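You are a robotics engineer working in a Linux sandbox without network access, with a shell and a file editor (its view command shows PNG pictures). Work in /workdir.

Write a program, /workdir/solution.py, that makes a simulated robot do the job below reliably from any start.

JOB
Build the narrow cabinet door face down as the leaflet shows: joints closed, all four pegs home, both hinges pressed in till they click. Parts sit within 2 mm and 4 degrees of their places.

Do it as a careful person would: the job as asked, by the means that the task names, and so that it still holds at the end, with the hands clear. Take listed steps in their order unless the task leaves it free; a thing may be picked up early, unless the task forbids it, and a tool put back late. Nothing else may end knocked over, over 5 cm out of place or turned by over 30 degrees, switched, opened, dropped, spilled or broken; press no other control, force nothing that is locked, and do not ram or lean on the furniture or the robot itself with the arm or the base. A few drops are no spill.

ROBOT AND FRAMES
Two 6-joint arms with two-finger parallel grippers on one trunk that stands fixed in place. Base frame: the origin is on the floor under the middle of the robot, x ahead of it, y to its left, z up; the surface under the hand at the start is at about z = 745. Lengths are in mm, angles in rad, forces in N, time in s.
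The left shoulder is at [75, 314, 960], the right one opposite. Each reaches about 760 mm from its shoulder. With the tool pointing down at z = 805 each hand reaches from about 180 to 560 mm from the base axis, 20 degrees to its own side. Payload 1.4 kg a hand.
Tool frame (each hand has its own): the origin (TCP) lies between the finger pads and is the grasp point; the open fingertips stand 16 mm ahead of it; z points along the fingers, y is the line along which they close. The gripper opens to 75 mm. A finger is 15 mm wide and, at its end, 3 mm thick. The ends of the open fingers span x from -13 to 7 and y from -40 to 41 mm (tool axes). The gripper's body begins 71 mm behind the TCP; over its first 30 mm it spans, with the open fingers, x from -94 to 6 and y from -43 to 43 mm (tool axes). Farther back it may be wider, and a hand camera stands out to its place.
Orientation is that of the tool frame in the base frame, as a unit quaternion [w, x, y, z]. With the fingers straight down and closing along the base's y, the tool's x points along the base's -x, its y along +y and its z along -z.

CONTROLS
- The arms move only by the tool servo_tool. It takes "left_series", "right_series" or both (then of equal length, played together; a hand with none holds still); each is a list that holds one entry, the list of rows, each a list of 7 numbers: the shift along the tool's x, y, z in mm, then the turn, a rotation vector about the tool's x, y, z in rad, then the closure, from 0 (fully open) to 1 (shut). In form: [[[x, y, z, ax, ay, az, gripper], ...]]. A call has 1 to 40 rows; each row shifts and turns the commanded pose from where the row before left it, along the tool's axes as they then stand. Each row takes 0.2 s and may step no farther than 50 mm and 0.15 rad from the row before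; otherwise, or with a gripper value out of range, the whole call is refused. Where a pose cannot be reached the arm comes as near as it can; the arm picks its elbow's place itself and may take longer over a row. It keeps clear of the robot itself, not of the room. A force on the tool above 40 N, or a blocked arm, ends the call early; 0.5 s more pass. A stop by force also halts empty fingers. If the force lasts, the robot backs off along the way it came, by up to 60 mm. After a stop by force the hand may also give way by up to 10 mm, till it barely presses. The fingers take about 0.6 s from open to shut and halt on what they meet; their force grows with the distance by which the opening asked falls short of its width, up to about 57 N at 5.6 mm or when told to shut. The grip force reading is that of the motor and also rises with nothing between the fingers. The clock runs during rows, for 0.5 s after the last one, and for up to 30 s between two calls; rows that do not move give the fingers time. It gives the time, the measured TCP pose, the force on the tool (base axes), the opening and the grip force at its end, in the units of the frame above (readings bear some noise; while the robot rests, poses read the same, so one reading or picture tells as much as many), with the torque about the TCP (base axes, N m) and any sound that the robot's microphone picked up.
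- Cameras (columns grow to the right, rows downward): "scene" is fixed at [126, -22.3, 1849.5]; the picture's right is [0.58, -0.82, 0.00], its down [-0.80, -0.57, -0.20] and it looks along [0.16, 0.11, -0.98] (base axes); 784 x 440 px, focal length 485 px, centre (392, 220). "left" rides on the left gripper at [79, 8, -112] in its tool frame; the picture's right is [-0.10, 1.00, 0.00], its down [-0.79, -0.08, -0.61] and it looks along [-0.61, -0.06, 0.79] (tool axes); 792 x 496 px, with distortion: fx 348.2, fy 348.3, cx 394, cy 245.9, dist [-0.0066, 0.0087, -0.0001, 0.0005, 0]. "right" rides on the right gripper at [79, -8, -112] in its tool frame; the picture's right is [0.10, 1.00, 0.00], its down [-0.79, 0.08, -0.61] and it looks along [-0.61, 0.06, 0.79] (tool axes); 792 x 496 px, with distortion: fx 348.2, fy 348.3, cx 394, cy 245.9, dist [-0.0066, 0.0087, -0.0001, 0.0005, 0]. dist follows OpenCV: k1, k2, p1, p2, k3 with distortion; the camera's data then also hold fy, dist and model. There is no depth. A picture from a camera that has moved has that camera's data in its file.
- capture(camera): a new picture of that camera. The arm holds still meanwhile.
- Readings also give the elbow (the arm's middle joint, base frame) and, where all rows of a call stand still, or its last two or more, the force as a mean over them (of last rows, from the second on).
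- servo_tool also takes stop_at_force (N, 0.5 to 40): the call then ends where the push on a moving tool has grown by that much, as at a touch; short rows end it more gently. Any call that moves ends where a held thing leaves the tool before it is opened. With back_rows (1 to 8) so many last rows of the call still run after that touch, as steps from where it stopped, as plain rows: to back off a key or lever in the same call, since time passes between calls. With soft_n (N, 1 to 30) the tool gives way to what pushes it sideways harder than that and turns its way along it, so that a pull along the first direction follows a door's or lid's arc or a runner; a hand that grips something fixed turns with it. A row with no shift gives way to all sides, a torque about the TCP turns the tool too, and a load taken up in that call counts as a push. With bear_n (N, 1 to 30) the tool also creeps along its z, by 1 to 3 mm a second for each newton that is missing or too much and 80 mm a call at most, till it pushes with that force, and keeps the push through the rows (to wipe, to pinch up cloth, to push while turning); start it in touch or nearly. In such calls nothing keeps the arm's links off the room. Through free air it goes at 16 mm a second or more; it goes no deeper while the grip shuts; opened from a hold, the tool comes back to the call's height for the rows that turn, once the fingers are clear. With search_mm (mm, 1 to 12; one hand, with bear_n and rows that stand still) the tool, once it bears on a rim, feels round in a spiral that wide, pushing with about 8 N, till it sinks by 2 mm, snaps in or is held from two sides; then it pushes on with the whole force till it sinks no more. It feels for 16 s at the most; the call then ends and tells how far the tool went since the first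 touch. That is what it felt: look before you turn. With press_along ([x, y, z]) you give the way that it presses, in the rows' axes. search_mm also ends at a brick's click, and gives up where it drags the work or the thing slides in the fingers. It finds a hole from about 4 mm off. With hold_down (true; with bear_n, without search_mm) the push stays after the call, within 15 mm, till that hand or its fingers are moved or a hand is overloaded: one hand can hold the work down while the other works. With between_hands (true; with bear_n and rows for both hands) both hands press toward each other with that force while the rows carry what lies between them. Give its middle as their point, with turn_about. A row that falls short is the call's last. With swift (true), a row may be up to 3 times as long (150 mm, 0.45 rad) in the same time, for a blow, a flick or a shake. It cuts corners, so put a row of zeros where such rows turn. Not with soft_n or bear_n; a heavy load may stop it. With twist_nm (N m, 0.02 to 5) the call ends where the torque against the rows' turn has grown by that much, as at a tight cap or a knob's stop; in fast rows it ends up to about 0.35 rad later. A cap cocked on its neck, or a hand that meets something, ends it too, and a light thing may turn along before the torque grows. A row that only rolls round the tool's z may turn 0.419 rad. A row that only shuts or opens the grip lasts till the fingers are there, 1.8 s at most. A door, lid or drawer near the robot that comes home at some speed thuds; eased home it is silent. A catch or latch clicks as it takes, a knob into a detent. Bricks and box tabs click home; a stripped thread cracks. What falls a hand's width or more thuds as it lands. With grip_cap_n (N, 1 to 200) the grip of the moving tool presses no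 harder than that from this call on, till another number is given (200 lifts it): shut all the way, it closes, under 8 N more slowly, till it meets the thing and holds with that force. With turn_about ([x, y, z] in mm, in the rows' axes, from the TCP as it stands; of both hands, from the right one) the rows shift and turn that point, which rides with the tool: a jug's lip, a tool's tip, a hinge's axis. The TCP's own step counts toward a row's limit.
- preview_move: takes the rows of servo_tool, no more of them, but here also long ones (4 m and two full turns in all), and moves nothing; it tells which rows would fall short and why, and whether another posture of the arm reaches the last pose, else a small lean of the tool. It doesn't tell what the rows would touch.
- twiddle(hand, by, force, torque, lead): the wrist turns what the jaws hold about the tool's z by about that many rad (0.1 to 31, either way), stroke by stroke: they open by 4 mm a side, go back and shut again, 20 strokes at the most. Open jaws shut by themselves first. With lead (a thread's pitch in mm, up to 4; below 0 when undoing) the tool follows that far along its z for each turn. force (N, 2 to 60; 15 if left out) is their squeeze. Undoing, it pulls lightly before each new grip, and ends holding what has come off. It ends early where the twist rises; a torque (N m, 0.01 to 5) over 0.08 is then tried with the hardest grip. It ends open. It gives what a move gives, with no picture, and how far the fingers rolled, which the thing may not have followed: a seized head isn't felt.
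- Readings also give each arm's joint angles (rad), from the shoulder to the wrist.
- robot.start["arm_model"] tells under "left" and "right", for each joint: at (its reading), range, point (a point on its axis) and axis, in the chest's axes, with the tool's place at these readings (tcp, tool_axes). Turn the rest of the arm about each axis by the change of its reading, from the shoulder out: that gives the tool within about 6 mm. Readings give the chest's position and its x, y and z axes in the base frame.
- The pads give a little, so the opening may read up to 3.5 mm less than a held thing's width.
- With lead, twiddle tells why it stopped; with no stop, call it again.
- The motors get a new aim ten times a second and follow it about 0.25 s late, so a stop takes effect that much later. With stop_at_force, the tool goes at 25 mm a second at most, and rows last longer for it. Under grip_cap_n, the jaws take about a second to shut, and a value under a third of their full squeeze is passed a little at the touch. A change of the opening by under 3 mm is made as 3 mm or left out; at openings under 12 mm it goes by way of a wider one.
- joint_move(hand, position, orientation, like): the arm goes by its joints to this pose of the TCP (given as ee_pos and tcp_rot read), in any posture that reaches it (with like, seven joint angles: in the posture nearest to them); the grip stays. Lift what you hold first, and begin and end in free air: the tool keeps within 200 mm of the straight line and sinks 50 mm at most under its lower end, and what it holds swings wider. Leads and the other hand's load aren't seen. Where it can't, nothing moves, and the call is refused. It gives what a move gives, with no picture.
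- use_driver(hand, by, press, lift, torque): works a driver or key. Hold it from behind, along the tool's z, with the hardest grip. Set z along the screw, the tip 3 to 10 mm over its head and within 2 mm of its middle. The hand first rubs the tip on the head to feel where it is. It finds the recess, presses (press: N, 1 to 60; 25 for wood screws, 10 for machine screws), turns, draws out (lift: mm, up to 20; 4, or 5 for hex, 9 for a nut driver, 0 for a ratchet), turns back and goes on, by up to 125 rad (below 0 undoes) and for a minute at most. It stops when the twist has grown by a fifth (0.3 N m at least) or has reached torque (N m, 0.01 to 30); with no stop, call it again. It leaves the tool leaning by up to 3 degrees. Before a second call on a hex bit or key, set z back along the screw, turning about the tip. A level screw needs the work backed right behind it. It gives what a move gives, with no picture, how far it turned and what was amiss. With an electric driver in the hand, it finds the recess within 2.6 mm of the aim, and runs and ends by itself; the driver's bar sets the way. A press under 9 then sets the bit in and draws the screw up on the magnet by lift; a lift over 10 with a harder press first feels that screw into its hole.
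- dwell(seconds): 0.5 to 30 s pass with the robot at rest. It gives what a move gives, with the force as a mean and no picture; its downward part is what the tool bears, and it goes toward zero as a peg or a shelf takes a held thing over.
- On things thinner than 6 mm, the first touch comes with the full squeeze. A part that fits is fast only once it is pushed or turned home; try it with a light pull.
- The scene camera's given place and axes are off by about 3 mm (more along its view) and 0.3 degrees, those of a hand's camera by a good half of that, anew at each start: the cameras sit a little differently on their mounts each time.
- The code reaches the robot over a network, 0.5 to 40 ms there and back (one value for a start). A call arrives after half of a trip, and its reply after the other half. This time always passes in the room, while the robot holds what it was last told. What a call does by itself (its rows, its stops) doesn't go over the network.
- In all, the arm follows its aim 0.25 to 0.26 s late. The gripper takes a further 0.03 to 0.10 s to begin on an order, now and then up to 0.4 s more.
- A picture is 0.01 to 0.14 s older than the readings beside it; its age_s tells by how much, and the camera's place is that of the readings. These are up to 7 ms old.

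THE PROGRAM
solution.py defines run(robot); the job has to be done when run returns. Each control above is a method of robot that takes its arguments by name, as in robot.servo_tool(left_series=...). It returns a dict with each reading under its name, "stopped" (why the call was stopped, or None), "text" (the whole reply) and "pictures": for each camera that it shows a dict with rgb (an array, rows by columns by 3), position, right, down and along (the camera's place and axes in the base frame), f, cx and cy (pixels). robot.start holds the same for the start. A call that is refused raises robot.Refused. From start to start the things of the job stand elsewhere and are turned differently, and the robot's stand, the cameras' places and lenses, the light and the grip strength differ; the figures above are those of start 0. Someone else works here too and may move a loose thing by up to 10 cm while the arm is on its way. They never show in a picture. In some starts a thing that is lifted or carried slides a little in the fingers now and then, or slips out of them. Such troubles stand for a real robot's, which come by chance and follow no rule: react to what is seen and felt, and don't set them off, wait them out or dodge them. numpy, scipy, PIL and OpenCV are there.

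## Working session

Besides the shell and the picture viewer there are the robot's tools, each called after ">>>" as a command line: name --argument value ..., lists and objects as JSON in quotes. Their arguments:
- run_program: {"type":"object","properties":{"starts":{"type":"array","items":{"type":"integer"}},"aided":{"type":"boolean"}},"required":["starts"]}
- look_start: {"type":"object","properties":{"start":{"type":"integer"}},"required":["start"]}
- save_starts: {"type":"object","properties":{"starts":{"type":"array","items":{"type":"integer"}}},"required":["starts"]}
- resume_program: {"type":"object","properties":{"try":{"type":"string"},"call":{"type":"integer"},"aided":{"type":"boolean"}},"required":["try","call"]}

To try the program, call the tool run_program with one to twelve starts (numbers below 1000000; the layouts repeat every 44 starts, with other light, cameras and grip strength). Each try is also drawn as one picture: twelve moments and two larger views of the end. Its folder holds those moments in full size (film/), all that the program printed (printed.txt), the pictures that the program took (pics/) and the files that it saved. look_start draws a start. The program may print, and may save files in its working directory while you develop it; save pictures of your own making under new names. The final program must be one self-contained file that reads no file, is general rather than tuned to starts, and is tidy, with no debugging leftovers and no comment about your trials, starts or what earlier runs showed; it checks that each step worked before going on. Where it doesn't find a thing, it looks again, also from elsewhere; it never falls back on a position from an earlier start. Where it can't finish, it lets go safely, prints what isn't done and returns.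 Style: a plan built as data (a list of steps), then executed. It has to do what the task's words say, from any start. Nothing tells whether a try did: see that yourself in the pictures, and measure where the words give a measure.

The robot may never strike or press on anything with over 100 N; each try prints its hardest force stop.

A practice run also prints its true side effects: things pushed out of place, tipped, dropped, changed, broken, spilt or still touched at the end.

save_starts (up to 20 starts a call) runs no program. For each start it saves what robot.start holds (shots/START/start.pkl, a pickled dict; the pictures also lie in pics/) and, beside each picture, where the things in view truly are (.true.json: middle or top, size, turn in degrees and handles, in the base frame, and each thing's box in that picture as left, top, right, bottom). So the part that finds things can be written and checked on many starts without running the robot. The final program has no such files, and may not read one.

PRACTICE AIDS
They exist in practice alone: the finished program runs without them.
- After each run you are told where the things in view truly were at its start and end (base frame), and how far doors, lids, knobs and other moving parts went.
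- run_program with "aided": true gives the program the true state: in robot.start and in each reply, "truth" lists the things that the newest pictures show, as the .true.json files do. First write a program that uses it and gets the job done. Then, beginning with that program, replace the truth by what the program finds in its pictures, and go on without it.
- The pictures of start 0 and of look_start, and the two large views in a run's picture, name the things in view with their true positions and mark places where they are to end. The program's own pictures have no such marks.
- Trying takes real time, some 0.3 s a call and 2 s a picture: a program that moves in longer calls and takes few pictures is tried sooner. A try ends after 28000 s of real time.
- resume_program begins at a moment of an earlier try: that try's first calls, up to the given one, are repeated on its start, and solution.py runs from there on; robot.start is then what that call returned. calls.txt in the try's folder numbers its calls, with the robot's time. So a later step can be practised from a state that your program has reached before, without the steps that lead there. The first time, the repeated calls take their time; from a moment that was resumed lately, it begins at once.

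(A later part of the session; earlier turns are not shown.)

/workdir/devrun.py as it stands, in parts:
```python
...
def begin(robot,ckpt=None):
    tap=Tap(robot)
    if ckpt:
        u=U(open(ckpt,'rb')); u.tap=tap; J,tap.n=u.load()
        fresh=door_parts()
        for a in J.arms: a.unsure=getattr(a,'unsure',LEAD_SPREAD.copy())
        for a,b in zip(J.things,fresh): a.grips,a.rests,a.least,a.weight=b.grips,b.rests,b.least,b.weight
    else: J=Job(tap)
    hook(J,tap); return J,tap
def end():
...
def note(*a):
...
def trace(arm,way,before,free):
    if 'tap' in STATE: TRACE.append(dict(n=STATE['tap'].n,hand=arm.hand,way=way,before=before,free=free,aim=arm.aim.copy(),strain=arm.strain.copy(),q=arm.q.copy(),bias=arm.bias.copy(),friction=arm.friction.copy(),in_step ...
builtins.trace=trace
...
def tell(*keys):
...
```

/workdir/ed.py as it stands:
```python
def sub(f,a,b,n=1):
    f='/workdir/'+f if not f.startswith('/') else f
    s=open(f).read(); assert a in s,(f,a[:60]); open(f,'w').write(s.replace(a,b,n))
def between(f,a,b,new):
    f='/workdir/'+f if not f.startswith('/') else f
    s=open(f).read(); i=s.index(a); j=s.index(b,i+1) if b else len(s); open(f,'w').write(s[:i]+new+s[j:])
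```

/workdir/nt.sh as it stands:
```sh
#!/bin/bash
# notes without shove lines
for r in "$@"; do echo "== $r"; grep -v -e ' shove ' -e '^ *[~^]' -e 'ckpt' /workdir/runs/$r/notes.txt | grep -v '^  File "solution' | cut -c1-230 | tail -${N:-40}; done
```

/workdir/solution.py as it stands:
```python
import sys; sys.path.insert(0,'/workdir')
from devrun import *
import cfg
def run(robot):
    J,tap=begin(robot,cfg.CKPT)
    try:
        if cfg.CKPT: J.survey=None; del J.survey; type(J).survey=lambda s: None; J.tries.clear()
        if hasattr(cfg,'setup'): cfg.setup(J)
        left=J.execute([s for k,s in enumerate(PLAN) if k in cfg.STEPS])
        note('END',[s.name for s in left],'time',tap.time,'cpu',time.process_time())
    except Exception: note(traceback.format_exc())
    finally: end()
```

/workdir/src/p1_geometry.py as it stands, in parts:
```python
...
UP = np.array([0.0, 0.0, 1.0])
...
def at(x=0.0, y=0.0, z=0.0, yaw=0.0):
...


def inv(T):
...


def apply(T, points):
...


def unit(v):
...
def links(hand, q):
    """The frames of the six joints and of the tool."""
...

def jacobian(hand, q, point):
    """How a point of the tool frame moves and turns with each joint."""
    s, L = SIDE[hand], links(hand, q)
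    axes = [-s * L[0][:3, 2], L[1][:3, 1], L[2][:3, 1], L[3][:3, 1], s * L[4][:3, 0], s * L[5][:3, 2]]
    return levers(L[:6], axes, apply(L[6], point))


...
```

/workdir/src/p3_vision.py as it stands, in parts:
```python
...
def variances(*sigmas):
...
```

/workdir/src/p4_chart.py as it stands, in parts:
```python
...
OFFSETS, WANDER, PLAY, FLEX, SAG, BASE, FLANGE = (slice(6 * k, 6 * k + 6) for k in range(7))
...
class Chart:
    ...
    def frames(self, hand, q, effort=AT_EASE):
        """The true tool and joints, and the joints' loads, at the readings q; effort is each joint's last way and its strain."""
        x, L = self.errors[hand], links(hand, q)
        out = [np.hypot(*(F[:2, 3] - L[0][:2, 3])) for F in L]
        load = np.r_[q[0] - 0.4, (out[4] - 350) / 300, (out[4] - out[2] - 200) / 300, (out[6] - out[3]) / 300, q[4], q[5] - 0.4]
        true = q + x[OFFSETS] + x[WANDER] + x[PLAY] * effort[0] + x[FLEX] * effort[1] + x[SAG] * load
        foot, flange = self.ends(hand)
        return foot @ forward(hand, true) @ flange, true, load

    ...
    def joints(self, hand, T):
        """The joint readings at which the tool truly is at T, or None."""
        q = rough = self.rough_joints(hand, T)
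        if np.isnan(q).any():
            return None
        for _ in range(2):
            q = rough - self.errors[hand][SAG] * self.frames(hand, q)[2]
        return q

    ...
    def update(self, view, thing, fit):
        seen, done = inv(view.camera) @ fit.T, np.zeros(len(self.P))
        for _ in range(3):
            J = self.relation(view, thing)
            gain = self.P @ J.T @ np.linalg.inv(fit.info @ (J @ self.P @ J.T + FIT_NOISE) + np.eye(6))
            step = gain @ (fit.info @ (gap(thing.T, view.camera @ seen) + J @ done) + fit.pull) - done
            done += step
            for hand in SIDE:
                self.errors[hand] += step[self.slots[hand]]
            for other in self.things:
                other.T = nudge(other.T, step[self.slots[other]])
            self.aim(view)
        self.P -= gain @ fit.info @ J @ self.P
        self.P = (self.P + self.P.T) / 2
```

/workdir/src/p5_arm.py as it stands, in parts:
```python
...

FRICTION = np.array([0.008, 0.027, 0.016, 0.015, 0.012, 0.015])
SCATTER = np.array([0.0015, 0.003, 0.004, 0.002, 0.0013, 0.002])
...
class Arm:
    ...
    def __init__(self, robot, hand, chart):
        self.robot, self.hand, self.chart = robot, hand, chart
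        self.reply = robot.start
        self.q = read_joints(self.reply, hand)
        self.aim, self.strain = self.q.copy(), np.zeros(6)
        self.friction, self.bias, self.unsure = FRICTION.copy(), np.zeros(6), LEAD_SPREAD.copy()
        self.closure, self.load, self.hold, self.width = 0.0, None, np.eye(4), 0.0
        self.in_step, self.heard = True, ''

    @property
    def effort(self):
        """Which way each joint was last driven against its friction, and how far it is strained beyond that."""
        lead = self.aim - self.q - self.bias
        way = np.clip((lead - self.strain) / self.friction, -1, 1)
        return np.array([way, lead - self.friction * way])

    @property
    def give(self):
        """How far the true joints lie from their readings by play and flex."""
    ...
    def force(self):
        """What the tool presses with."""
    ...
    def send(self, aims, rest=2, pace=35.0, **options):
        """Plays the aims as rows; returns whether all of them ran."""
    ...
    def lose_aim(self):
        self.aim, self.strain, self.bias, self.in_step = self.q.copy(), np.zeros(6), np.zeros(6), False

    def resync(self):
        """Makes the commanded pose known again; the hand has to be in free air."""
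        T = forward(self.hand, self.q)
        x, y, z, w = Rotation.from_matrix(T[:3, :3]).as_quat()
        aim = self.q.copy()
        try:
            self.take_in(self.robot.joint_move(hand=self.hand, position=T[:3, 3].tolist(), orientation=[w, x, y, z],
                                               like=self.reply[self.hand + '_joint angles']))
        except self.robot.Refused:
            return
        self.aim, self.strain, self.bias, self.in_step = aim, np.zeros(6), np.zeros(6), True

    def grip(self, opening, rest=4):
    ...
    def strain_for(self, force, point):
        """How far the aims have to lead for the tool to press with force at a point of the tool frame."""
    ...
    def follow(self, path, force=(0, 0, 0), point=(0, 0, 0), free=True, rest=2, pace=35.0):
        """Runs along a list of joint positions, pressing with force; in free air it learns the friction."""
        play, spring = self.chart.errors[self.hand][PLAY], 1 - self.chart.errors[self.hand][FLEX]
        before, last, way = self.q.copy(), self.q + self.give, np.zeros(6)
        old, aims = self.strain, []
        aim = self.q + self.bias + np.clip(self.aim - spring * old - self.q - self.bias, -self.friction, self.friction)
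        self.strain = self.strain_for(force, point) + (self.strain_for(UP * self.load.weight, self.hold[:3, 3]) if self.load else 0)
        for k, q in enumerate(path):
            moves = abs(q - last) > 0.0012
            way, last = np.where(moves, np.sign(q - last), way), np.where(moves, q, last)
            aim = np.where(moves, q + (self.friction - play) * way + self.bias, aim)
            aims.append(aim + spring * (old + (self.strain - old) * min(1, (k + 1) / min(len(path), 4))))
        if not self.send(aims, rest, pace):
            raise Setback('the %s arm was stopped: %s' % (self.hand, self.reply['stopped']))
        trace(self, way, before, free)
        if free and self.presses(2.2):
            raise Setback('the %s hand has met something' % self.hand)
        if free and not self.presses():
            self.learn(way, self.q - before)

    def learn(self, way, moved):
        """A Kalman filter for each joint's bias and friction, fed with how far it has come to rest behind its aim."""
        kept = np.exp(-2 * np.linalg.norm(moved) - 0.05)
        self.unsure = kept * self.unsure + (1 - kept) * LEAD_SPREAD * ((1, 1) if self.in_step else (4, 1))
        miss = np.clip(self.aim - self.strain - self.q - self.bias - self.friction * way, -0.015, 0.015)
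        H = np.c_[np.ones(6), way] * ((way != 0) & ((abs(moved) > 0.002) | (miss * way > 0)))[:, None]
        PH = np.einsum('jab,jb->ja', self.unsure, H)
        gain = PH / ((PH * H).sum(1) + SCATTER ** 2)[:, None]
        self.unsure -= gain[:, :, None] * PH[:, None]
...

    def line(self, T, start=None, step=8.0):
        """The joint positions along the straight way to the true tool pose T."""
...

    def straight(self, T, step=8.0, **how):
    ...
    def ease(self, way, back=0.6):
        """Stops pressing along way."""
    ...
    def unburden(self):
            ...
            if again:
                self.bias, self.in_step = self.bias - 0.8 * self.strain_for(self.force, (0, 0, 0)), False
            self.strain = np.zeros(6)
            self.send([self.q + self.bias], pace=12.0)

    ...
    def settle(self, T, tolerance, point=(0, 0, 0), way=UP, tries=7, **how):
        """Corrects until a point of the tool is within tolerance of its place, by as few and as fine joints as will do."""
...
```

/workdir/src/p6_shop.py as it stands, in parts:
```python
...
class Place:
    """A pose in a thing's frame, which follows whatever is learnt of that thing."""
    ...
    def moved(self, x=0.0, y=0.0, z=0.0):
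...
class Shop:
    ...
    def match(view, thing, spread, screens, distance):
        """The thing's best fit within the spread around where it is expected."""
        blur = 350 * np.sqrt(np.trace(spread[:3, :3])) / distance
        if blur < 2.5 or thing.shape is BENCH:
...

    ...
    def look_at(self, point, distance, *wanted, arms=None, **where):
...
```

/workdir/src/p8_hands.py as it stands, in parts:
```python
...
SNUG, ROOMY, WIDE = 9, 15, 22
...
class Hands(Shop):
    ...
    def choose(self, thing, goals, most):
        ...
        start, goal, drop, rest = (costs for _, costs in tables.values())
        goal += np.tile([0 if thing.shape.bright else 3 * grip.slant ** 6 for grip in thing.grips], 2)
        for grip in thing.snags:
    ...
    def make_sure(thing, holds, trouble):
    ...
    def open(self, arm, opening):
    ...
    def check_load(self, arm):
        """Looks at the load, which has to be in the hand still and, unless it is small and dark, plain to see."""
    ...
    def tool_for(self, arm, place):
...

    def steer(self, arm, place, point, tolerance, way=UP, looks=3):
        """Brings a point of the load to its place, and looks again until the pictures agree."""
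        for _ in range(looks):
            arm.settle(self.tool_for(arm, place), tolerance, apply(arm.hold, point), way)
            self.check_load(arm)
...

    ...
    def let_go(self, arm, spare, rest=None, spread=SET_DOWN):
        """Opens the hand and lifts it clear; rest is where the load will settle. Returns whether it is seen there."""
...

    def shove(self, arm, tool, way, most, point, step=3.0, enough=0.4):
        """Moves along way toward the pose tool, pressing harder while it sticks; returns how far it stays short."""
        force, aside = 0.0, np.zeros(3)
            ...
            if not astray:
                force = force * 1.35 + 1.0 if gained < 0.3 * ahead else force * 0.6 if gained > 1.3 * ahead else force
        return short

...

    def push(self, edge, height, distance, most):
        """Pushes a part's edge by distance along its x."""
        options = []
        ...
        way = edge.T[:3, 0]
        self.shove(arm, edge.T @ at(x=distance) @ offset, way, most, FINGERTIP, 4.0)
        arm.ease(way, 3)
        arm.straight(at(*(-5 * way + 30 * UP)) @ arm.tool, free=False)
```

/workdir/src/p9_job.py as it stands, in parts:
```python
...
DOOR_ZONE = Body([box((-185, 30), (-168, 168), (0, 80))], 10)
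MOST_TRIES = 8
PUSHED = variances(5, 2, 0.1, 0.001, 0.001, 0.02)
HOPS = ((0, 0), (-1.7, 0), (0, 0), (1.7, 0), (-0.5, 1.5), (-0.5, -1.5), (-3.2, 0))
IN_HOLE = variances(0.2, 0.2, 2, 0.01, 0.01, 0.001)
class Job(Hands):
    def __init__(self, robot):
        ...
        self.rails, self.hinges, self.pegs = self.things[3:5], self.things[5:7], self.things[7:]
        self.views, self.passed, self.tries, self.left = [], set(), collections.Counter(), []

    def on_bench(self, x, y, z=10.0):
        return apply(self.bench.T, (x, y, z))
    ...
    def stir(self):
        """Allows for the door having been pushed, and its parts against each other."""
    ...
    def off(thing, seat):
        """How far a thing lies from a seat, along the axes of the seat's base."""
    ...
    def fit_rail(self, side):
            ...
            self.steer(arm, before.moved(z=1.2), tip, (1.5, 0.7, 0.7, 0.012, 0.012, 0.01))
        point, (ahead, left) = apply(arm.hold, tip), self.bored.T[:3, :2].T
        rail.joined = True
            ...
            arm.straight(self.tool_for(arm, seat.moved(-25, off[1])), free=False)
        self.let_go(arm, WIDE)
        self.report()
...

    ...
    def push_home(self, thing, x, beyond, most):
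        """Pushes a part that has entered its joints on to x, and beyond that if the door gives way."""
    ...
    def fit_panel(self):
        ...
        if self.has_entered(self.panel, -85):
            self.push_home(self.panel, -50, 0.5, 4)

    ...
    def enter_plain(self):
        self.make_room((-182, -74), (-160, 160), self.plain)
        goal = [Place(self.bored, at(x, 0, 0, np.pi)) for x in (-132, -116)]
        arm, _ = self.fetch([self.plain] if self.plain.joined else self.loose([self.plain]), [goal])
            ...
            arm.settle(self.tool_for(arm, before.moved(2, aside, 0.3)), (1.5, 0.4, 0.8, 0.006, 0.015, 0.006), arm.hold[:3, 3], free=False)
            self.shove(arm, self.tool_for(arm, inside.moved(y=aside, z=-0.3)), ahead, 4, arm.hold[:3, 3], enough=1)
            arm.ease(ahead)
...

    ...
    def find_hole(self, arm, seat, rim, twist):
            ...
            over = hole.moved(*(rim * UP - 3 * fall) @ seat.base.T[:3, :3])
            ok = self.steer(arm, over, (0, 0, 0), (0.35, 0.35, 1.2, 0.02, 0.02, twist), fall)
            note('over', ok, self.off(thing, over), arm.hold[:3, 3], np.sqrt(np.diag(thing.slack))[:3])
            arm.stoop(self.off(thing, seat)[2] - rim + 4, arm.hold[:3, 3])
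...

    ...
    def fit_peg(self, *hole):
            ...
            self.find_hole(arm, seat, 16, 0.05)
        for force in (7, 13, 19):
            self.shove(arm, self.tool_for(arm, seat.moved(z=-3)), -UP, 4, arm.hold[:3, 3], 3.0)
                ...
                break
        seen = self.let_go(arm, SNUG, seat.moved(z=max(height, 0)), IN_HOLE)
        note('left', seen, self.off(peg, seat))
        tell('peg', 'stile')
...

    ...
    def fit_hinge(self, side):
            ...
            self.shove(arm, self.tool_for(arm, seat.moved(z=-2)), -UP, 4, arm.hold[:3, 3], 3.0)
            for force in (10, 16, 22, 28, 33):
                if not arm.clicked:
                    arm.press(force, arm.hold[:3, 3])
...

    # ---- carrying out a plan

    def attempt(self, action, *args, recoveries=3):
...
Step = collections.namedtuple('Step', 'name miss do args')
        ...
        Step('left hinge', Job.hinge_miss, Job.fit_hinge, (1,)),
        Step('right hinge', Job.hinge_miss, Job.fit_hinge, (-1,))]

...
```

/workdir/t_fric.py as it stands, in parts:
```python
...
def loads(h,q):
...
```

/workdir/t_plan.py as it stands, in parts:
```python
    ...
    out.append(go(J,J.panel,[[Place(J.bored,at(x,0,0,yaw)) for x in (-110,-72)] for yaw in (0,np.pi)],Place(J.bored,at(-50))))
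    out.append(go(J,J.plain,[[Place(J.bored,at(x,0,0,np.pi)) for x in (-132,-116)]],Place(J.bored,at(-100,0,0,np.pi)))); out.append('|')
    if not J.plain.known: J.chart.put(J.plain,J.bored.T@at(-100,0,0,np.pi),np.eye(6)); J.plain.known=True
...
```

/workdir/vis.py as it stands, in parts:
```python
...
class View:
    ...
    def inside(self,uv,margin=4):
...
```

```bash
cd /workdir; cp -r src old/src_030; python3 - <<'EOF'
from ed import sub,between
# ---- loads
sub('src/p1_geometry.py','''def jacobian(hand, q, point):''','''def loads(hand, q):
    """For each joint, a measure of the weight that it bears, or else of how far it is turned."""
    L = links(hand, q)
    out = [np.hypot(*(F[:2, 3] - L[0][:2, 3])) for F in L]
    return np.r_[q[0] - 0.4, (out[4] - 350) / 300, (out[4] - out[2] - 200) / 300, (out[6] - out[3]) / 300, q[4], q[5] - 0.4]


def jacobian(hand, q, point):''')
between('src/p4_chart.py','''        x, L = self.errors[hand], links(hand, q)''','''        true = q + x[OFFSETS]''','''        x, load = self.errors[hand], loads(hand, q)
''')
sub('src/p4_chart.py','self.errors[hand][SAG] * self.frames(hand, q)[2]','self.errors[hand][SAG] * loads(hand, q)')
# ---- leads
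between('src/p5_arm.py','FRICTION = ','SUBSETS','''LEADS = np.array([(-0.9, 6.1), (-3.1, 21.6), (-2.5, 14.4), (0.3, 13.2), (0, 14.8), (-0.7, 13.5)]) / 1000
LEADS_PER_LOAD = np.array([(0, 0), (-7.9, 20.3), (-5.3, 6.6), (-3, 6), (0, 0), (0, 0)]) / 1000
LEAD_SPREAD = np.array([variances(0.003, 0.002)] * 6)
SCATTER = np.array([0.0015, 0.003, 0.004, 0.002, 0.0013, 0.002])
''')
sub('src/p5_arm.py','self.friction, self.bias, self.unsure = FRICTION.copy(), np.zeros(6), LEAD_SPREAD.copy()','self.learnt, self.unsure = np.zeros((6, 2)), LEAD_SPREAD.copy()')
between('src/p5_arm.py','''    @property
    def effort''','''    @property
    def give''','''    def leads(self, q):
        """Each joint's bias and friction: it comes to rest behind its aim by the one, plus or minus the other."""
        bias, friction = (LEADS + LEADS_PER_LOAD * loads(self.hand, q)[:, None] + self.learnt).T
        return bias, np.maximum(friction, 0.003)

    @property
    def effort(self):
        """Which way each joint was last driven against its friction, and how far it is strained beyond that."""
        bias, friction = self.leads(self.q)
        lead = self.aim - self.q - bias
        way = np.clip((lead - self.strain) / friction, -1, 1)
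        return np.array([way, lead - friction * way])

''')
sub('src/p5_arm.py','''        self.aim, self.strain, self.bias, self.in_step = self.q.copy(), np.zeros(6), np.zeros(6), False''','''        self.aim, self.in_step = self.q.copy(), False
        self.strain, self.learnt = np.zeros(6), np.zeros((6, 2))''')
sub('src/p5_arm.py','''        self.aim, self.strain, self.bias, self.in_step = aim, np.zeros(6), np.zeros(6), True''','''        self.aim, self.in_step = aim, True
        self.strain, self.learnt = np.zeros(6), np.zeros((6, 2))''')
sub('src/p5_arm.py','''        old, aims = self.strain, []
        aim = self.q + self.bias + np.clip(self.aim - spring * old - self.q - self.bias, -self.friction, self.friction)
''','''        old, aims, (bias, friction) = self.strain, [], self.leads(self.q)
        aim = self.q + bias + np.clip(self.aim - spring * old - self.q - bias, -friction, friction)
''')
sub('src/p5_arm.py','''            aim = np.where(moves, q + (self.friction - play) * way + self.bias, aim)
''','''            bias, friction = self.leads(q)
            aim = np.where(moves, q + (friction - play) * way + bias, aim)
''')
between('src/p5_arm.py','''        kept = np.exp(-2 * np.linalg.norm(moved)''','''    def line(''','''        kept = np.exp(-3 * np.linalg.norm(moved) - 0.08)
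        self.learnt *= (kept if self.in_step else 1, kept)
        self.unsure = kept ** 2 * self.unsure + (1 - kept ** 2) * LEAD_SPREAD * (1 if self.in_step else 4, 1)
        bias, friction = self.leads(self.q)
        miss = np.clip(self.aim - self.strain - self.q - bias - friction * way, -0.015, 0.015)
        H = np.c_[np.ones(6), way] * ((way != 0) & ((abs(moved) > 0.002) | (miss * way > 0)))[:, None]
        PH = np.einsum('jab,jb->ja', self.unsure, H)
        gain = PH / ((PH * H).sum(1) + 0.003 ** 2)[:, None]
        self.unsure -= gain[:, :, None] * PH[:, None]
        self.learnt += gain * miss[:, None]

''')
sub('src/p5_arm.py','''                self.bias, self.in_step = self.bias - 0.8 * self.strain_for(self.force, (0, 0, 0)), False
            self.strain = np.zeros(6)
            self.send([self.q + self.bias], pace=12.0)''','''                self.learnt[:, 0] -= 0.8 * self.strain_for(self.force, (0, 0, 0))
                self.in_step = False
            self.strain = np.zeros(6)
            self.send([self.q + self.leads(self.q)[0]], pace=12.0)''')
sub('devrun.py',"bias=arm.bias.copy(),friction=arm.friction.copy()","bias=arm.leads(arm.q)[0],friction=arm.leads(arm.q)[1]")
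sub('devrun.py',"for a in J.arms: a.unsure=getattr(a,'unsure',LEAD_SPREAD.copy())","for a in J.arms:\n            if not hasattr(a,'learnt'): a.unsure=LEAD_SPREAD.copy(); a.learnt=np.zeros((6,2))\n        for k,v in vars(Job(tap) if tap.start else J).items():\n            if not hasattr(J,k): setattr(J,k,v)")
# ---- slant
sub('src/p8_hands.py','3 * grip.slant ** 6 for','3 * grip.slant ** 6 + 8 * max(0, 0.45 - grip.slant) for')
sub('src/p9_job.py','HOPS = ((0, 0), (-1.7, 0), (0, 0), (1.7, 0), (-0.5, 1.5), (-0.5, -1.5), (-3.2, 0))','HOPS = ((0, 0), (-1.2, 0), (0, 0), (1.2, 0), (-0.5, 1.2), (-0.5, -1.2), (-2.5, 0), (0, 0))')
# ---- steer with options
sub('src/p8_hands.py','def steer(self, arm, place, point, tolerance, way=UP, looks=3):','def steer(self, arm, place, point, tolerance, way=UP, **how):')
sub('src/p8_hands.py','''        for _ in range(looks):
            arm.settle(self.tool_for(arm, place), tolerance, apply(arm.hold, point), way)''','''        for _ in range(3):
            arm.settle(self.tool_for(arm, place), tolerance, apply(arm.hold, point), way, **how)''')
# ---- rails
between('src/p9_job.py','''        point, (ahead, left) = apply(arm.hold, tip)''','''        self.let_go(arm, WIDE)''','''        rail.joined, ahead = True, self.bored.T[:3, 0]
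        for outward in (0.3, 0.9, -0.4, 1.6):
            if self.off(rail, seat)[0] < -18:
                arm.straight(self.tool_for(arm, seat.moved(-25, self.off(rail, seat)[1])), 3.0, free=False, pace=4.0)
                self.stir()
                self.steer(arm, seat.moved(-25, outward * side), tip, (1.5, 0.5, 1.2, 0.015, 0.015, 0.012), free=False)
            self.shove(arm, self.tool_for(arm, seat.moved(7, outward * side)), ahead, 5, apply(arm.hold, tip))
            arm.ease(ahead)
            self.stir()
            self.check_load(arm)
            note('depth', self.off(rail, seat))
            if self.off(rail, seat)[0] > -3:
                break
''')
# ---- panel, plain
sub('src/p9_job.py','self.push_home(self.panel, -50, 0.5, 4)','self.push_home(self.panel, -50, 1.5, 4)')
sub('src/p9_job.py','for x in (-132, -116)]','for x in (-132, -122)]')
sub('src/p9_job.py','self.tool_for(arm, inside.moved(y=aside, z=-0.3))','self.tool_for(arm, inside.moved(6, aside, -0.3))')
sub('t_plan.py','(-132,-116)','(-132,-122)')
# ---- presses
sub('src/p9_job.py','for force in (7, 13, 19):','for force in (7, 13, 19, 26):')
sub('src/p9_job.py','''            for force in (10, 16, 22, 28, 33):
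                if not arm.clicked:''','''            for force in (10, 16, 22, 27, 32, 37, 42):
                if not arm.clicked and -arm.force[2] < 34:''')
# ---- fine pushes
sub('src/p8_hands.py','''    def shove(self, arm, tool, way, most, point, step=3.0, enough=0.4):
        """Moves along way toward the pose tool, pressing harder while it sticks; returns how far it stays short."""''','''    def shove(self, arm, tool, way, most, point, step=3.0, enough=0.4, haste=1.0):
        """Moves along way toward the pose tool, pressing harder while it sticks; returns how far it stays short."""''')
sub('src/p8_hands.py','''force = force * 1.35 + 1.0 if gained < 0.3 * ahead else force * 0.6 if gained > 1.3 * ahead else force''','''force += haste * (0.35 * force + 1 if gained < 0.3 * ahead else -0.4 * force if gained > 1.3 * ahead else 0)''')
sub('src/p8_hands.py','''    def push(self, edge, height, distance, most):
        """Pushes a part's edge by distance along its x."""''','''    def push(self, edge, height, distance, most, haste=1.0):
        """Pushes a part's edge by distance along its x; returns how far the fingers went beyond where the edge was."""''')
sub('src/p8_hands.py','''        self.shove(arm, edge.T @ at(x=distance) @ offset, way, most, FINGERTIP, 4.0)
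        arm.ease(way, 3)
        arm.straight(at(*(-5 * way + 30 * UP)) @ arm.tool, free=False)''','''        short = self.shove(arm, edge.T @ at(x=distance) @ offset, way, most, FINGERTIP, 4.0, haste=haste)
        arm.ease(way, 3)
        arm.straight(at(*(-5 * way + 30 * UP)) @ arm.tool, free=False)
        return distance - short''')
sub('src/p9_job.py','''    # ---- carrying out a plan
''','''    # ---- centring the panel, which the closed frame hides

    def centre_miss(self):
        return abs(self.panel_range).max() / 1.1

    def gauge_frame(self):
        """Measures the frame's y on the bench, always from one place. The panel stays on the board till a rail drags it."""
        self.stir()
        view = self.look_at(self.on_bench(0, 165), 220, self.bored, arms=self.arms[1:], toward=unit(OVER_THE_SHOULDER))
        self.make_sure(self.bored, self.bored in view.seen, 'is not where it was')
        y = apply(inv(self.bench.T) @ self.bored.T, (-50, 0, 0))[1]
        moved, self.frame_y = 0.0 if self.frame_y is None else y - self.frame_y, y
        self.panel_range = np.clip(self.panel_range - moved, -PANEL_PLAY, PANEL_PLAY)
        note('gauge', y, moved, self.panel_range, self.bench in view.seen)
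        tell('stile', 'panel')
        return moved

    def centre_panel(self):
        """Slides the frame till the panel has to lie against one rail, then back by half of its play."""
        self.gauge_frame()
        lost = {1: 0.0, -1: 0.0}
        for _ in range(5):
            if self.centre_miss() > 1:
                doubt = np.ptp(self.panel_range)
                shift = self.panel_range.mean() if doubt < 1.2 else np.copysign(doubt + 0.5, -self.frame_y)
                way = int(np.sign(shift))
                end = Place(self.bored, at(-50, -150 * way, 0, way * np.pi / 2))
                went = self.push(end, 19, abs(shift) + lost[way], 6, 0.15 if doubt < 1.2 else 0.5)
                self.bored.T, self.plain.T = (at(*end.T[:3, 0] * (went - lost[way])) @ T for T in (self.bored.T, self.plain.T))
                lost[way] = np.clip(went - way * self.gauge_frame(), -2, 3)
                note('slid', shift, went, lost)

    # ---- carrying out a plan
''')
sub('src/p9_job.py','''collections.Counter(), []
''','''collections.Counter(), []
        self.frame_y, self.panel_range = None, np.array([-PANEL_PLAY, PANEL_PLAY])
''')
sub('src/p9_job.py','MOST_TRIES = 8\n','MOST_TRIES = 8\nPANEL_PLAY = 2.0\n')
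sub('src/p9_job.py',"Job.fit_hinge, (-1,))]","Job.fit_hinge, (-1,)),\n        Step('panel centred', Job.centre_miss, Job.centre_panel, ())]")
EOF
grep -n "bias\|friction\|FRICTION" src/*.py | grep -v p5_arm; grep ckpt runs/030_start22/notes.txt runs/028_start13/notes.txt | tail -30 | grep s10
```

```text
runs/030_start22/notes.txt:[790] ckpt s10 call 790
runs/028_start13/notes.txt:[633] ckpt s10 call 633
```

```bash
cd /workdir; python3 - <<'EOF'
from ed import sub
sub('devrun.py',"\n        for k,v in vars(Job(tap) if tap.start else J).items():\n            if not hasattr(J,k): setattr(J,k,v)","\n        if not hasattr(J,'frame_y'): J.frame_y,J.panel_range=None,np.array([-2.,2.])")
EOF
cat > cfg.py <<'EOF'
CKPT='/workdir/runs/030_start22/s10.ckpt'; STEPS=range(12)
EOF
python3 tt.py 030_22 250 800 panel | tail -12; python3 tt.py 028_13 200 800 panel | tail -4
```

```text
251 B [506.0, 96.0] 0.0 pan -50.0 1.0 6.0 y0.0 t0.0;
462 B [506.0, 97.0] 0.0 pan -50.0 0.0 6.0 y0.0 t0.0;
613 B [505.0, 97.0] 0.0 pan -49.0 0.0 6.0 y0.0 t0.0;
790 B [504.0, 98.0] 0.0 pan -48.0 -1.0 6.0 y0.0 t0.0;
525 B [506.0, -5.0] 0.0 pan -50.0 -2.0 6.0 y0.0 t0.0;
531 B [505.0, -5.0] 0.0 pan -49.0 -2.0 6.0 y0.0 t0.0;
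548 B [506.0, -5.0] 0.0 pan -50.0 -2.0 6.0 y0.0 t0.0;
633 B [505.0, -7.0] 0.0 pan -49.0 0.0 6.0 y0.0 t0.0;
```

>>> resume_program --try "030_start22" --call 790 --aided true

```text
start 22: the program ran to its end; ended at 1391 s after 67 calls; force stops 0; side effects: none; picture: runs/031_start22/film.png
truly, at the start (base frame, mm): bored stile middle [501.0, 96.0, 763.0], turned -90.0 degrees; plain stile middle [466.0, 486.0, 763.0], turned -178.0 degrees; door rail middle [299.0, -16.0, 763.0], turned 139.0 degrees; door rail middle [304.0, -182.0, 763.0], turned -161.0 degrees; raised door panel middle [455.0, -189.0, 760.0], turned -90.0 degrees; walnut peg middle [451.0, 376.0, 772.0], turned -90.0 degrees; walnut peg middle [451.0, 331.0, 772.0], turned -90.0 degrees; walnut peg middle [501.0, 376.0, 772.0], turned -90.0 degrees; walnut peg middle [501.0, 331.0, 772.0], turned -90.0 degrees; press-in hinge middle [242.0, 381.0, 765.0], turned -111.0 degrees; press-in hinge middle [373.0, 367.0, 766.0], turned -52.0 degrees; door layout board middle [488.0, 96.0, 756.0], turned -90.0 degrees; cabinet door leaflet middle [651.0, 96.0, 887.0], turned -90.0 degrees
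truly, at the end (base frame, mm): bored stile middle [504.0, 93.0, 763.0], turned -90.0 degrees; plain stile middle [404.0, 92.0, 763.0], turned 90.0 degrees; door rail middle [454.0, 216.0, 763.0], turned -90.0 degrees; door rail middle [454.0, -32.0, 763.0], turned 90.0 degrees; raised door panel middle [455.0, 93.0, 760.0], turned -90.0 degrees; walnut peg middle [492.0, 216.0, 775.0], turned -124.0 degrees; walnut peg middle [492.0, -31.0, 775.0], turned -146.0 degrees; walnut peg middle [416.0, 216.0, 775.0], turned -105.0 degrees; walnut peg middle [416.0, -32.0, 775.0], turned -101.0 degrees; press-in hinge middle [507.0, 31.0, 798.0], turned -89.0 degrees; press-in hinge middle [507.0, 155.0, 798.0], turned -90.0 degrees; folded orange t-shirt middle [404.0, -481.0, 774.0], turned -89.0 degrees; folded orange t-shirt middle [412.0, -478.0, 754.0], turned -91.0 degrees; door layout board middle [488.0, 96.0, 756.0], turned -90.0 degrees
```

```bash
cd /workdir; N=30 ./nt.sh 031_start22; awk '/ shove/{printf "%.1f/%.2f ", $3,$4; next} /gauge/{print ""}' runs/031_start22/notes.txt
```

```text
== 031_start22
[790] PASSED right hinge
[790] STEP panel centred 1 1.82
[792] gauge 1.69 0.00 [-2.  2.] True
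[792] TRUTH boredsti [504, 98, 763] y0 t0; plainsti [404, 97, 763] y180 t0; doorpan [456, 97, 760] y0 t0;
[792] push left 70 [ 0.57  0.   -0.82] [-14.89   0.    20.8 ]
[821] gauge -4.82 -6.51 [2. 2.] True
[821] TRUTH boredsti [505, 91, 763] y0 t0; plainsti [404, 91, 763] y180 t0; doorpan [455, 93, 760] y0 t0;
[821] slid -4.50 6.81 {1: 0.0, -1: np.float64(0.3020115241769368)}
[821] push right 70 [ 0.57  0.   -0.82] [-14.89   0.    20.8 ]
[855] gauge -2.81 2.01 [-0.01 -0.01] True
[855] TRUTH boredsti [504, 93, 763] y0 t0; plainsti [404, 92, 763] y180 t0; doorpan [455, 93, 760] y0 t0;
[855] slid 2.00 1.78 {1: np.float64(-0.22864150806262584), -1: np.float64(0.3020115241769368)}
[855] PASSED panel centred
[857] END [] time 1390.70 cpu 3.44

9.4/0.00 5.7/0.00 3.7/0.00 5.0/0.00 5.0/0.50 5.0/0.50 4.9/1.09 3.5/1.09 3.4/1.09 3.9/1.09 2.7/1.09 3.6/1.78 1.8/1.78 1.7/1.78 1.7/2.59 1.3/2.59 1.4/2.59 0.8/2.59 1.0/3.54 -2.3/2.83 
6.8/0.00 6.6/0.00 4.3/0.00 5.5/0.00 5.2/0.00 2.9/0.00 3.1/0.00 2.9/0.15 2.9/0.15 2.7/0.15 2.8/0.15 2.8/0.31 2.4/0.47 2.7/0.65 2.6/0.83 2.7/1.03 2.8/1.23 2.6/1.45 1.3/1.45 2.1/1.67 1.8/1.67 1.0/1.67 0.2/1.67 
```

```bash
cd /workdir; python3 - <<'EOF'
from ed import sub
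sub('src/p9_job.py',"ok = self.steer(arm, over,","self.steer(arm, over,")
sub('src/p9_job.py',"note('over', ok, ","note('over', ")
sub('src/p9_job.py',"seen = self.let_go(arm, SNUG, seat.moved(z=max(height, 0)), IN_HOLE)\n        note('left', seen, ","self.let_go(arm, SNUG, seat.moved(z=max(height, 0)), IN_HOLE)\n        note('left', not peg.missed, ")
sub('src/p9_job.py',"self.make_sure(self.bored, self.bored in view.seen, 'is not where it was')","self.make_sure(self.bored, self.bored in view.seen and self.bench in view.seen, 'is not where it was')")
EOF
cat > build.py <<'EOF'
import glob,re,sys
out=[]
for f in sorted(glob.glob('/workdir/src/p[1-9]_*.py')):
    s=open(f).read()
    s=re.sub(r'^from p\d_\w+ import \*\n','\n\n',s)
    out.append(s.rstrip('\n')+'\n')
s=''.join(out)
s=re.sub(r'    def report\(self\):\n.*\n\n','',s)
s=re.sub(r'^ *(note|tell|trace|self\.report)\(.*\n','',s,flags=re.M)
s=re.sub(r'^ *if step not in self.passed: note.*\n','',s,flags=re.M)
assert not re.search(r'\b(note|tell|trace|checkpoint|report)\(',s.replace('np.trace(',''))
compile(s,'solution.py','exec')
open(sys.argv[1] if sys.argv[1:] else '/workdir/solution.py','w').write(s)
print(len(s.splitlines()),'lines')
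EOF
python3 build.py /tmp/sol.py; python3 -m pyflakes /tmp/sol.py 2>&1 | head; cat > cfg.py <<'EOF'
CKPT=None; STEPS=range(12)
EOF
```

```text
2153 lines
python3.13: No module named pyflakes
```

>>> run_program --starts '[9,30,0,17,41,38]' --aided true

```text
start 9: the program ran to its end; ended at 1466 s after 908 calls; force stops 0; side effects: none; picture: runs/032_start9/film.png
truly, at the start (base frame, mm): bored stile middle [461.0, 111.0, 763.0], turned -90.0 degrees; plain stile middle [359.0, 477.0, 763.0], turned 0.0 degrees; door rail middle [271.0, -32.0, 763.0], turned -174.0 degrees; door rail middle [243.0, -162.0, 763.0], turned -31.0 degrees; raised door panel middle [414.0, -173.0, 760.0], turned -90.0 degrees; walnut peg middle [414.0, 392.0, 772.0], turned -90.0 degrees; walnut peg middle [413.0, 347.0, 772.0], turned -90.0 degrees; walnut peg middle [464.0, 391.0, 772.0], turned -90.0 degrees; walnut peg middle [463.0, 346.0, 772.0], turned -90.0 degrees; press-in hinge middle [227.0, 367.0, 766.0], turned 46.0 degrees; press-in hinge middle [322.0, 385.0, 766.0], turned -78.0 degrees; door layout board middle [449.0, 111.0, 756.0], turned -90.0 degrees; cabinet door leaflet middle [612.0, 110.0, 887.0], turned -90.0 degrees
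truly, at the end (base frame, mm): bored stile middle [468.0, 95.0, 763.0], turned -90.0 degrees; plain stile middle [368.0, 95.0, 763.0], turned 90.0 degrees; door rail middle [419.0, 219.0, 763.0], turned -90.0 degrees; door rail middle [417.0, -29.0, 763.0], turned 90.0 degrees; raised door panel middle [418.0, 96.0, 760.0], turned -90.0 degrees; walnut peg middle [379.0, -29.0, 775.0], turned -169.0 degrees; walnut peg middle [456.0, 219.0, 775.0], turned 124.0 degrees; walnut peg middle [454.0, -29.0, 775.0], turned -169.0 degrees; walnut peg middle [381.0, 219.0, 775.0], turned 129.0 degrees; press-in hinge middle [228.0, 367.0, 766.0], turned 46.0 degrees; press-in hinge middle [323.0, 385.0, 766.0], turned -78.0 degrees; folded orange t-shirt middle [354.0, -481.0, 774.0], turned -89.0 degrees; folded orange t-shirt middle [362.0, -478.0, 754.0], turned -91.0 degrees; door layout board middle [450.0, 111.0, 756.0], turned -90.0 degrees; cabinet door leaflet middle [613.0, 110.0, 887.0], turned -90.0 degrees
Setback: the left arm was stopped: stopped in row 7 (left hand): the held thing left the tool; the commanded pose is now the measured one
Setback: the rail is not where it was
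Setback: the left arm was stopped: stopped in row 3 (left hand): the arm was blocked (hand on something outside); the commanded pose is now the measured one
Setback: the peg is not where it was
Setback: the peg is not where it was
Setback: the peg is not where it was

start 30: the program ran to its end; ended at 943 s after 598 calls; force stops 0; side effects: none; picture: runs/032_start30/film.png
truly, at the start (base frame, mm): bored stile middle [451.0, 146.0, 763.0], turned -90.0 degrees; plain stile middle [346.0, 511.0, 763.0], turned 0.0 degrees; door rail middle [235.0, 47.0, 763.0], turned -112.0 degrees; door rail middle [246.0, -197.0, 763.0], turned 98.0 degrees; raised door panel middle [405.0, -139.0, 760.0], turned -90.0 degrees; walnut peg middle [401.0, 426.0, 772.0], turned -90.0 degrees; walnut peg middle [401.0, 381.0, 772.0], turned -90.0 degrees; walnut peg middle [451.0, 426.0, 772.0], turned -90.0 degrees; walnut peg middle [451.0, 381.0, 772.0], turned -90.0 degrees; press-in hinge middle [240.0, 404.0, 790.0], turned -90.0 degrees; press-in hinge middle [334.0, 446.0, 766.0], turned -175.0 degrees; door layout board middle [438.0, 146.0, 756.0], turned -90.0 degrees; cabinet door leaflet middle [601.0, 146.0, 887.0], turned -90.0 degrees
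truly, at the end (base frame, mm): bored stile middle [456.0, 151.0, 763.0], turned -90.0 degrees; plain stile middle [356.0, 152.0, 763.0], turned 90.0 degrees; door rail middle [406.0, 276.0, 763.0], turned -90.0 degrees; door rail middle [406.0, 28.0, 763.0], turned 90.0 degrees; raised door panel middle [406.0, 150.0, 760.0], turned -90.0 degrees; walnut peg middle [444.0, 27.0, 775.0], turned -146.0 degrees; walnut peg middle [279.0, 84.0, 758.0], turned -168.0 degrees; walnut peg middle [368.0, 28.0, 775.0], turned -105.0 degrees; press-in hinge middle [240.0, 404.0, 790.0], turned -90.0 degrees; press-in hinge middle [334.0, 444.0, 766.0], turned -175.0 degrees; folded orange t-shirt middle [354.0, -431.0, 774.0], turned -89.0 degrees; folded orange t-shirt middle [363.0, -428.0, 754.0], turned -91.0 degrees; door layout board middle [438.0, 146.0, 756.0], turned -90.0 degrees; cabinet door leaflet middle [602.0, 146.0, 887.0], turned -90.0 degrees
Setback: the left arm cannot reach that far
Setback: the peg is not where it was
Setback: no grip takes the peg to its place
Setback: no grip takes the peg to its place
Setback: no grip takes the peg to its place
Setback: no grip takes the peg to its place
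Setback: no grip takes the peg to its place
Setback: no grip takes the peg to its place
Setback: no grip takes the peg to its place
Setback: no grip takes the peg to its place

start 0: the program ran to its end; ended at 1323 s after 837 calls; force stops 0; side effects: none; picture: runs/032_start0/film.png
truly, at the start (base frame, mm): bored stile middle [501.0, 46.0, 763.0], turned -90.0 degrees; plain stile middle [367.0, 427.0, 763.0], turned -6.0 degrees; door rail middle [266.0, -87.0, 763.0], turned -81.0 degrees; door rail middle [310.0, -289.0, 763.0], turned 90.0 degrees; raised door panel middle [455.0, -239.0, 760.0], turned -90.0 degrees; walnut peg middle [451.0, 326.0, 772.0], turned -90.0 degrees; walnut peg middle [451.0, 281.0, 772.0], turned -90.0 degrees; walnut peg middle [501.0, 326.0, 772.0], turned -90.0 degrees; walnut peg middle [501.0, 281.0, 772.0], turned -90.0 degrees; press-in hinge middle [290.0, 304.0, 790.0], turned -90.0 degrees; press-in hinge middle [224.0, 250.0, 760.0], turned -89.0 degrees; door layout board middle [488.0, 46.0, 756.0], turned -90.0 degrees; cabinet door leaflet middle [651.0, 46.0, 887.0], turned -90.0 degrees
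truly, at the end (base frame, mm): bored stile middle [504.0, 45.0, 763.0], turned -91.0 degrees; plain stile middle [403.0, 46.0, 763.0], turned 89.0 degrees; door rail middle [455.0, 169.0, 763.0], turned -91.0 degrees; door rail middle [453.0, -79.0, 763.0], turned 89.0 degrees; raised door panel middle [455.0, 46.0, 760.0], turned -90.0 degrees; walnut peg middle [417.0, 170.0, 775.0], turned -101.0 degrees; walnut peg middle [493.0, 169.0, 775.0], turned -102.0 degrees; walnut peg middle [415.0, -78.0, 775.0], turned -170.0 degrees; walnut peg middle [491.0, -79.0, 775.0], turned -80.0 degrees; press-in hinge middle [508.0, 107.0, 798.0], turned -90.0 degrees; press-in hinge middle [507.0, -17.0, 798.0], turned -91.0 degrees; folded orange t-shirt middle [404.0, -531.0, 774.0], turned -89.0 degrees; folded orange t-shirt middle [412.0, -528.0, 754.0], turned -91.0 degrees; door layout board middle [488.0, 46.0, 756.0], turned -90.0 degrees
Setback: the hinge does not click

start 17: the program ran to its end; ended at 694 s after 349 calls; force stops 0; side effects: none; picture: runs/032_start17/film.png
truly, at the start (base frame, mm): bored stile middle [607.0, 12.0, 763.0], turned -91.0 degrees; plain stile middle [512.0, 380.0, 763.0], turned -1.0 degrees; door rail middle [381.0, -127.0, 763.0], turned 145.0 degrees; door rail middle [351.0, -291.0, 763.0], turned -10.0 degrees; raised door panel middle [555.0, -271.0, 760.0], turned -91.0 degrees; walnut peg middle [615.0, 292.0, 772.0], turned -91.0 degrees; press-in hinge middle [404.0, 276.0, 790.0], turned -91.0 degrees; press-in hinge middle [484.0, 274.0, 790.0], turned -91.0 degrees; folded orange t-shirt middle [504.0, -581.0, 774.0], turned -89.0 degrees; folded orange t-shirt middle [513.0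, -578.0, 754.0], turned -91.0 degrees
truly, at the end (base frame, mm): bored stile middle [613.0, 12.0, 763.0], turned -91.0 degrees; plain stile middle [512.0, 380.0, 763.0], turned -2.0 degrees; door rail middle [566.0, 138.0, 763.0], turned -93.0 degrees; door rail middle [560.0, -111.0, 763.0], turned 88.0 degrees; raised door panel middle [561.0, 13.0, 760.0], turned -91.0 degrees; walnut peg middle [565.0, 294.0, 772.0], turned -91.0 degrees; walnut peg middle [564.0, 249.0, 772.0], turned -91.0 degrees; walnut peg middle [615.0, 292.0, 772.0], turned -92.0 degrees; walnut peg middle [614.0, 247.0, 772.0], turned -92.0 degrees; press-in hinge middle [404.0, 276.0, 790.0], turned -92.0 degrees; press-in hinge middle [484.0, 274.0, 790.0], turned -92.0 degrees; folded orange t-shirt middle [504.0, -581.0, 774.0], turned -89.0 degrees; folded orange t-shirt middle [513.0, -578.0, 754.0], turned -91.0 degrees
Setback: the rail is not reached by the fingers
Setback: the left arm was stopped: stopped in row 8 (left hand): the arm was blocked; the commanded pose is now the measured one
Setback: the panel is not reached by the fingers
Setback: no grip takes the rail to its place
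Setback: no grip takes the rail to its place
Setback: no grip takes the rail to its place
Setback: no grip takes the rail to its place
Setback: no grip takes the rail to its place

start 41: the program ran to its end; ended at 719 s after 465 calls; force stops 0; side effects: none; picture: runs/032_start41/film.png
truly, at the start (base frame, mm): bored stile middle [450.0, -4.0, 763.0], turned -90.0 degrees; plain stile middle [332.0, 400.0, 763.0], turned 4.0 degrees; door rail middle [252.0, -102.0, 763.0], turned -31.0 degrees; door rail middle [217.0, -243.0, 763.0], turned -94.0 degrees; raised door panel middle [405.0, -289.0, 760.0], turned -90.0 degrees; walnut peg middle [401.0, 276.0, 772.0], turned -90.0 degrees; walnut peg middle [401.0, 231.0, 772.0], turned -90.0 degrees; walnut peg middle [451.0, 276.0, 772.0], turned -90.0 degrees; walnut peg middle [451.0, 231.0, 772.0], turned -90.0 degrees; press-in hinge middle [222.0, 274.0, 766.0], turned -45.0 degrees; press-in hinge middle [530.0, 330.0, 766.0], turned 93.0 degrees; door layout board middle [438.0, -4.0, 756.0], turned -90.0 degrees; cabinet door leaflet middle [601.0, -4.0, 887.0], turned -90.0 degrees
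truly, at the end (base frame, mm): bored stile middle [456.0, -5.0, 763.0], turned -90.0 degrees; plain stile middle [268.0, -127.0, 763.0], turned -60.0 degrees; door rail middle [406.0, 119.0, 763.0], turned -90.0 degrees; door rail middle [406.0, -129.0, 763.0], turned 90.0 degrees; raised door panel middle [408.0, -4.0, 760.0], turned -90.0 degrees; walnut peg middle [401.0, 276.0, 772.0], turned -90.0 degrees; walnut peg middle [401.0, 231.0, 772.0], turned -90.0 degrees; walnut peg middle [451.0, 231.0, 772.0], turned -90.0 degrees; press-in hinge middle [222.0, 274.0, 766.0], turned -45.0 degrees; press-in hinge middle [530.0, 330.0, 766.0], turned 93.0 degrees; folded orange t-shirt middle [354.0, -581.0, 774.0], turned -89.0 degrees; folded orange t-shirt middle [362.0, -578.0, 754.0], turned -91.0 degrees
Setback: no clear way for the right arm
Setback: no clear way for the right arm
Setback: no clear way for the right arm
Setback: no clear way for the right arm
Setback: no clear way for the right arm
Setback: no clear way for the right arm
Setback: no clear way for the right arm
Setback: no clear way for the right arm
Setback: no clear way for the right arm

start 38: the program ran to its end; ended at 1420 s after 891 calls; force stops 0; side effects: none; picture: runs/032_start38/film.png
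truly, at the start (base frame, mm): bored stile middle [560.0, -42.0, 763.0], turned -90.0 degrees; plain stile middle [582.0, 343.0, 763.0], turned 174.0 degrees; door rail middle [342.0, -130.0, 763.0], turned 34.0 degrees; door rail middle [342.0, -366.0, 763.0], turned 35.0 degrees; raised door panel middle [515.0, -327.0, 760.0], turned -90.0 degrees; walnut peg middle [509.0, 238.0, 772.0], turned -90.0 degrees; walnut peg middle [509.0, 193.0, 772.0], turned -90.0 degrees; walnut peg middle [559.0, 238.0, 772.0], turned -90.0 degrees; walnut peg middle [559.0, 193.0, 772.0], turned -90.0 degrees; press-in hinge middle [317.0, 240.0, 766.0], turned -32.0 degrees; press-in hinge middle [448.0, 215.0, 766.0], turned 44.0 degrees; door layout board middle [547.0, -42.0, 756.0], turned -90.0 degrees; cabinet door leaflet middle [710.0, -41.0, 887.0], turned -90.0 degrees
truly, at the end (base frame, mm): bored stile middle [562.0, -39.0, 763.0], turned -89.0 degrees; plain stile middle [461.0, -42.0, 763.0], turned 91.0 degrees; door rail middle [509.0, 84.0, 763.0], turned -88.0 degrees; door rail middle [514.0, -164.0, 763.0], turned 92.0 degrees; raised door panel middle [513.0, -42.0, 760.0], turned 91.0 degrees; walnut peg middle [365.0, 110.0, 758.0], turned -52.0 degrees; walnut peg middle [552.0, -163.0, 775.0], turned 148.0 degrees; walnut peg middle [475.0, -166.0, 775.0], turned -44.0 degrees; walnut peg middle [547.0, 85.0, 775.0], turned -55.0 degrees; press-in hinge middle [317.0, 240.0, 766.0], turned -32.0 degrees; press-in hinge middle [449.0, 215.0, 766.0], turned 44.0 degrees; folded orange t-shirt middle [454.0, -631.0, 774.0], turned -89.0 degrees; folded orange t-shirt middle [462.0, -628.0, 754.0], turned -91.0 degrees
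Setback: the left arm was stopped: stopped in row 11 (left hand): the held thing left the tool; the commanded pose is now the measured one
Setback: the peg is not where it was
Setback: the left arm cannot reach that far
Setback: the peg is not where it was
Setback: no grip takes the peg to its place
Setback: no grip takes the peg to its place
Setback: no grip takes the peg to its place
Setback: no grip takes the peg to its place
Setback: no grip takes the peg to its place
Setback: no grip takes the peg to its place
Setback: no grip takes the peg to its place
Setback: no grip takes the peg to its place
```

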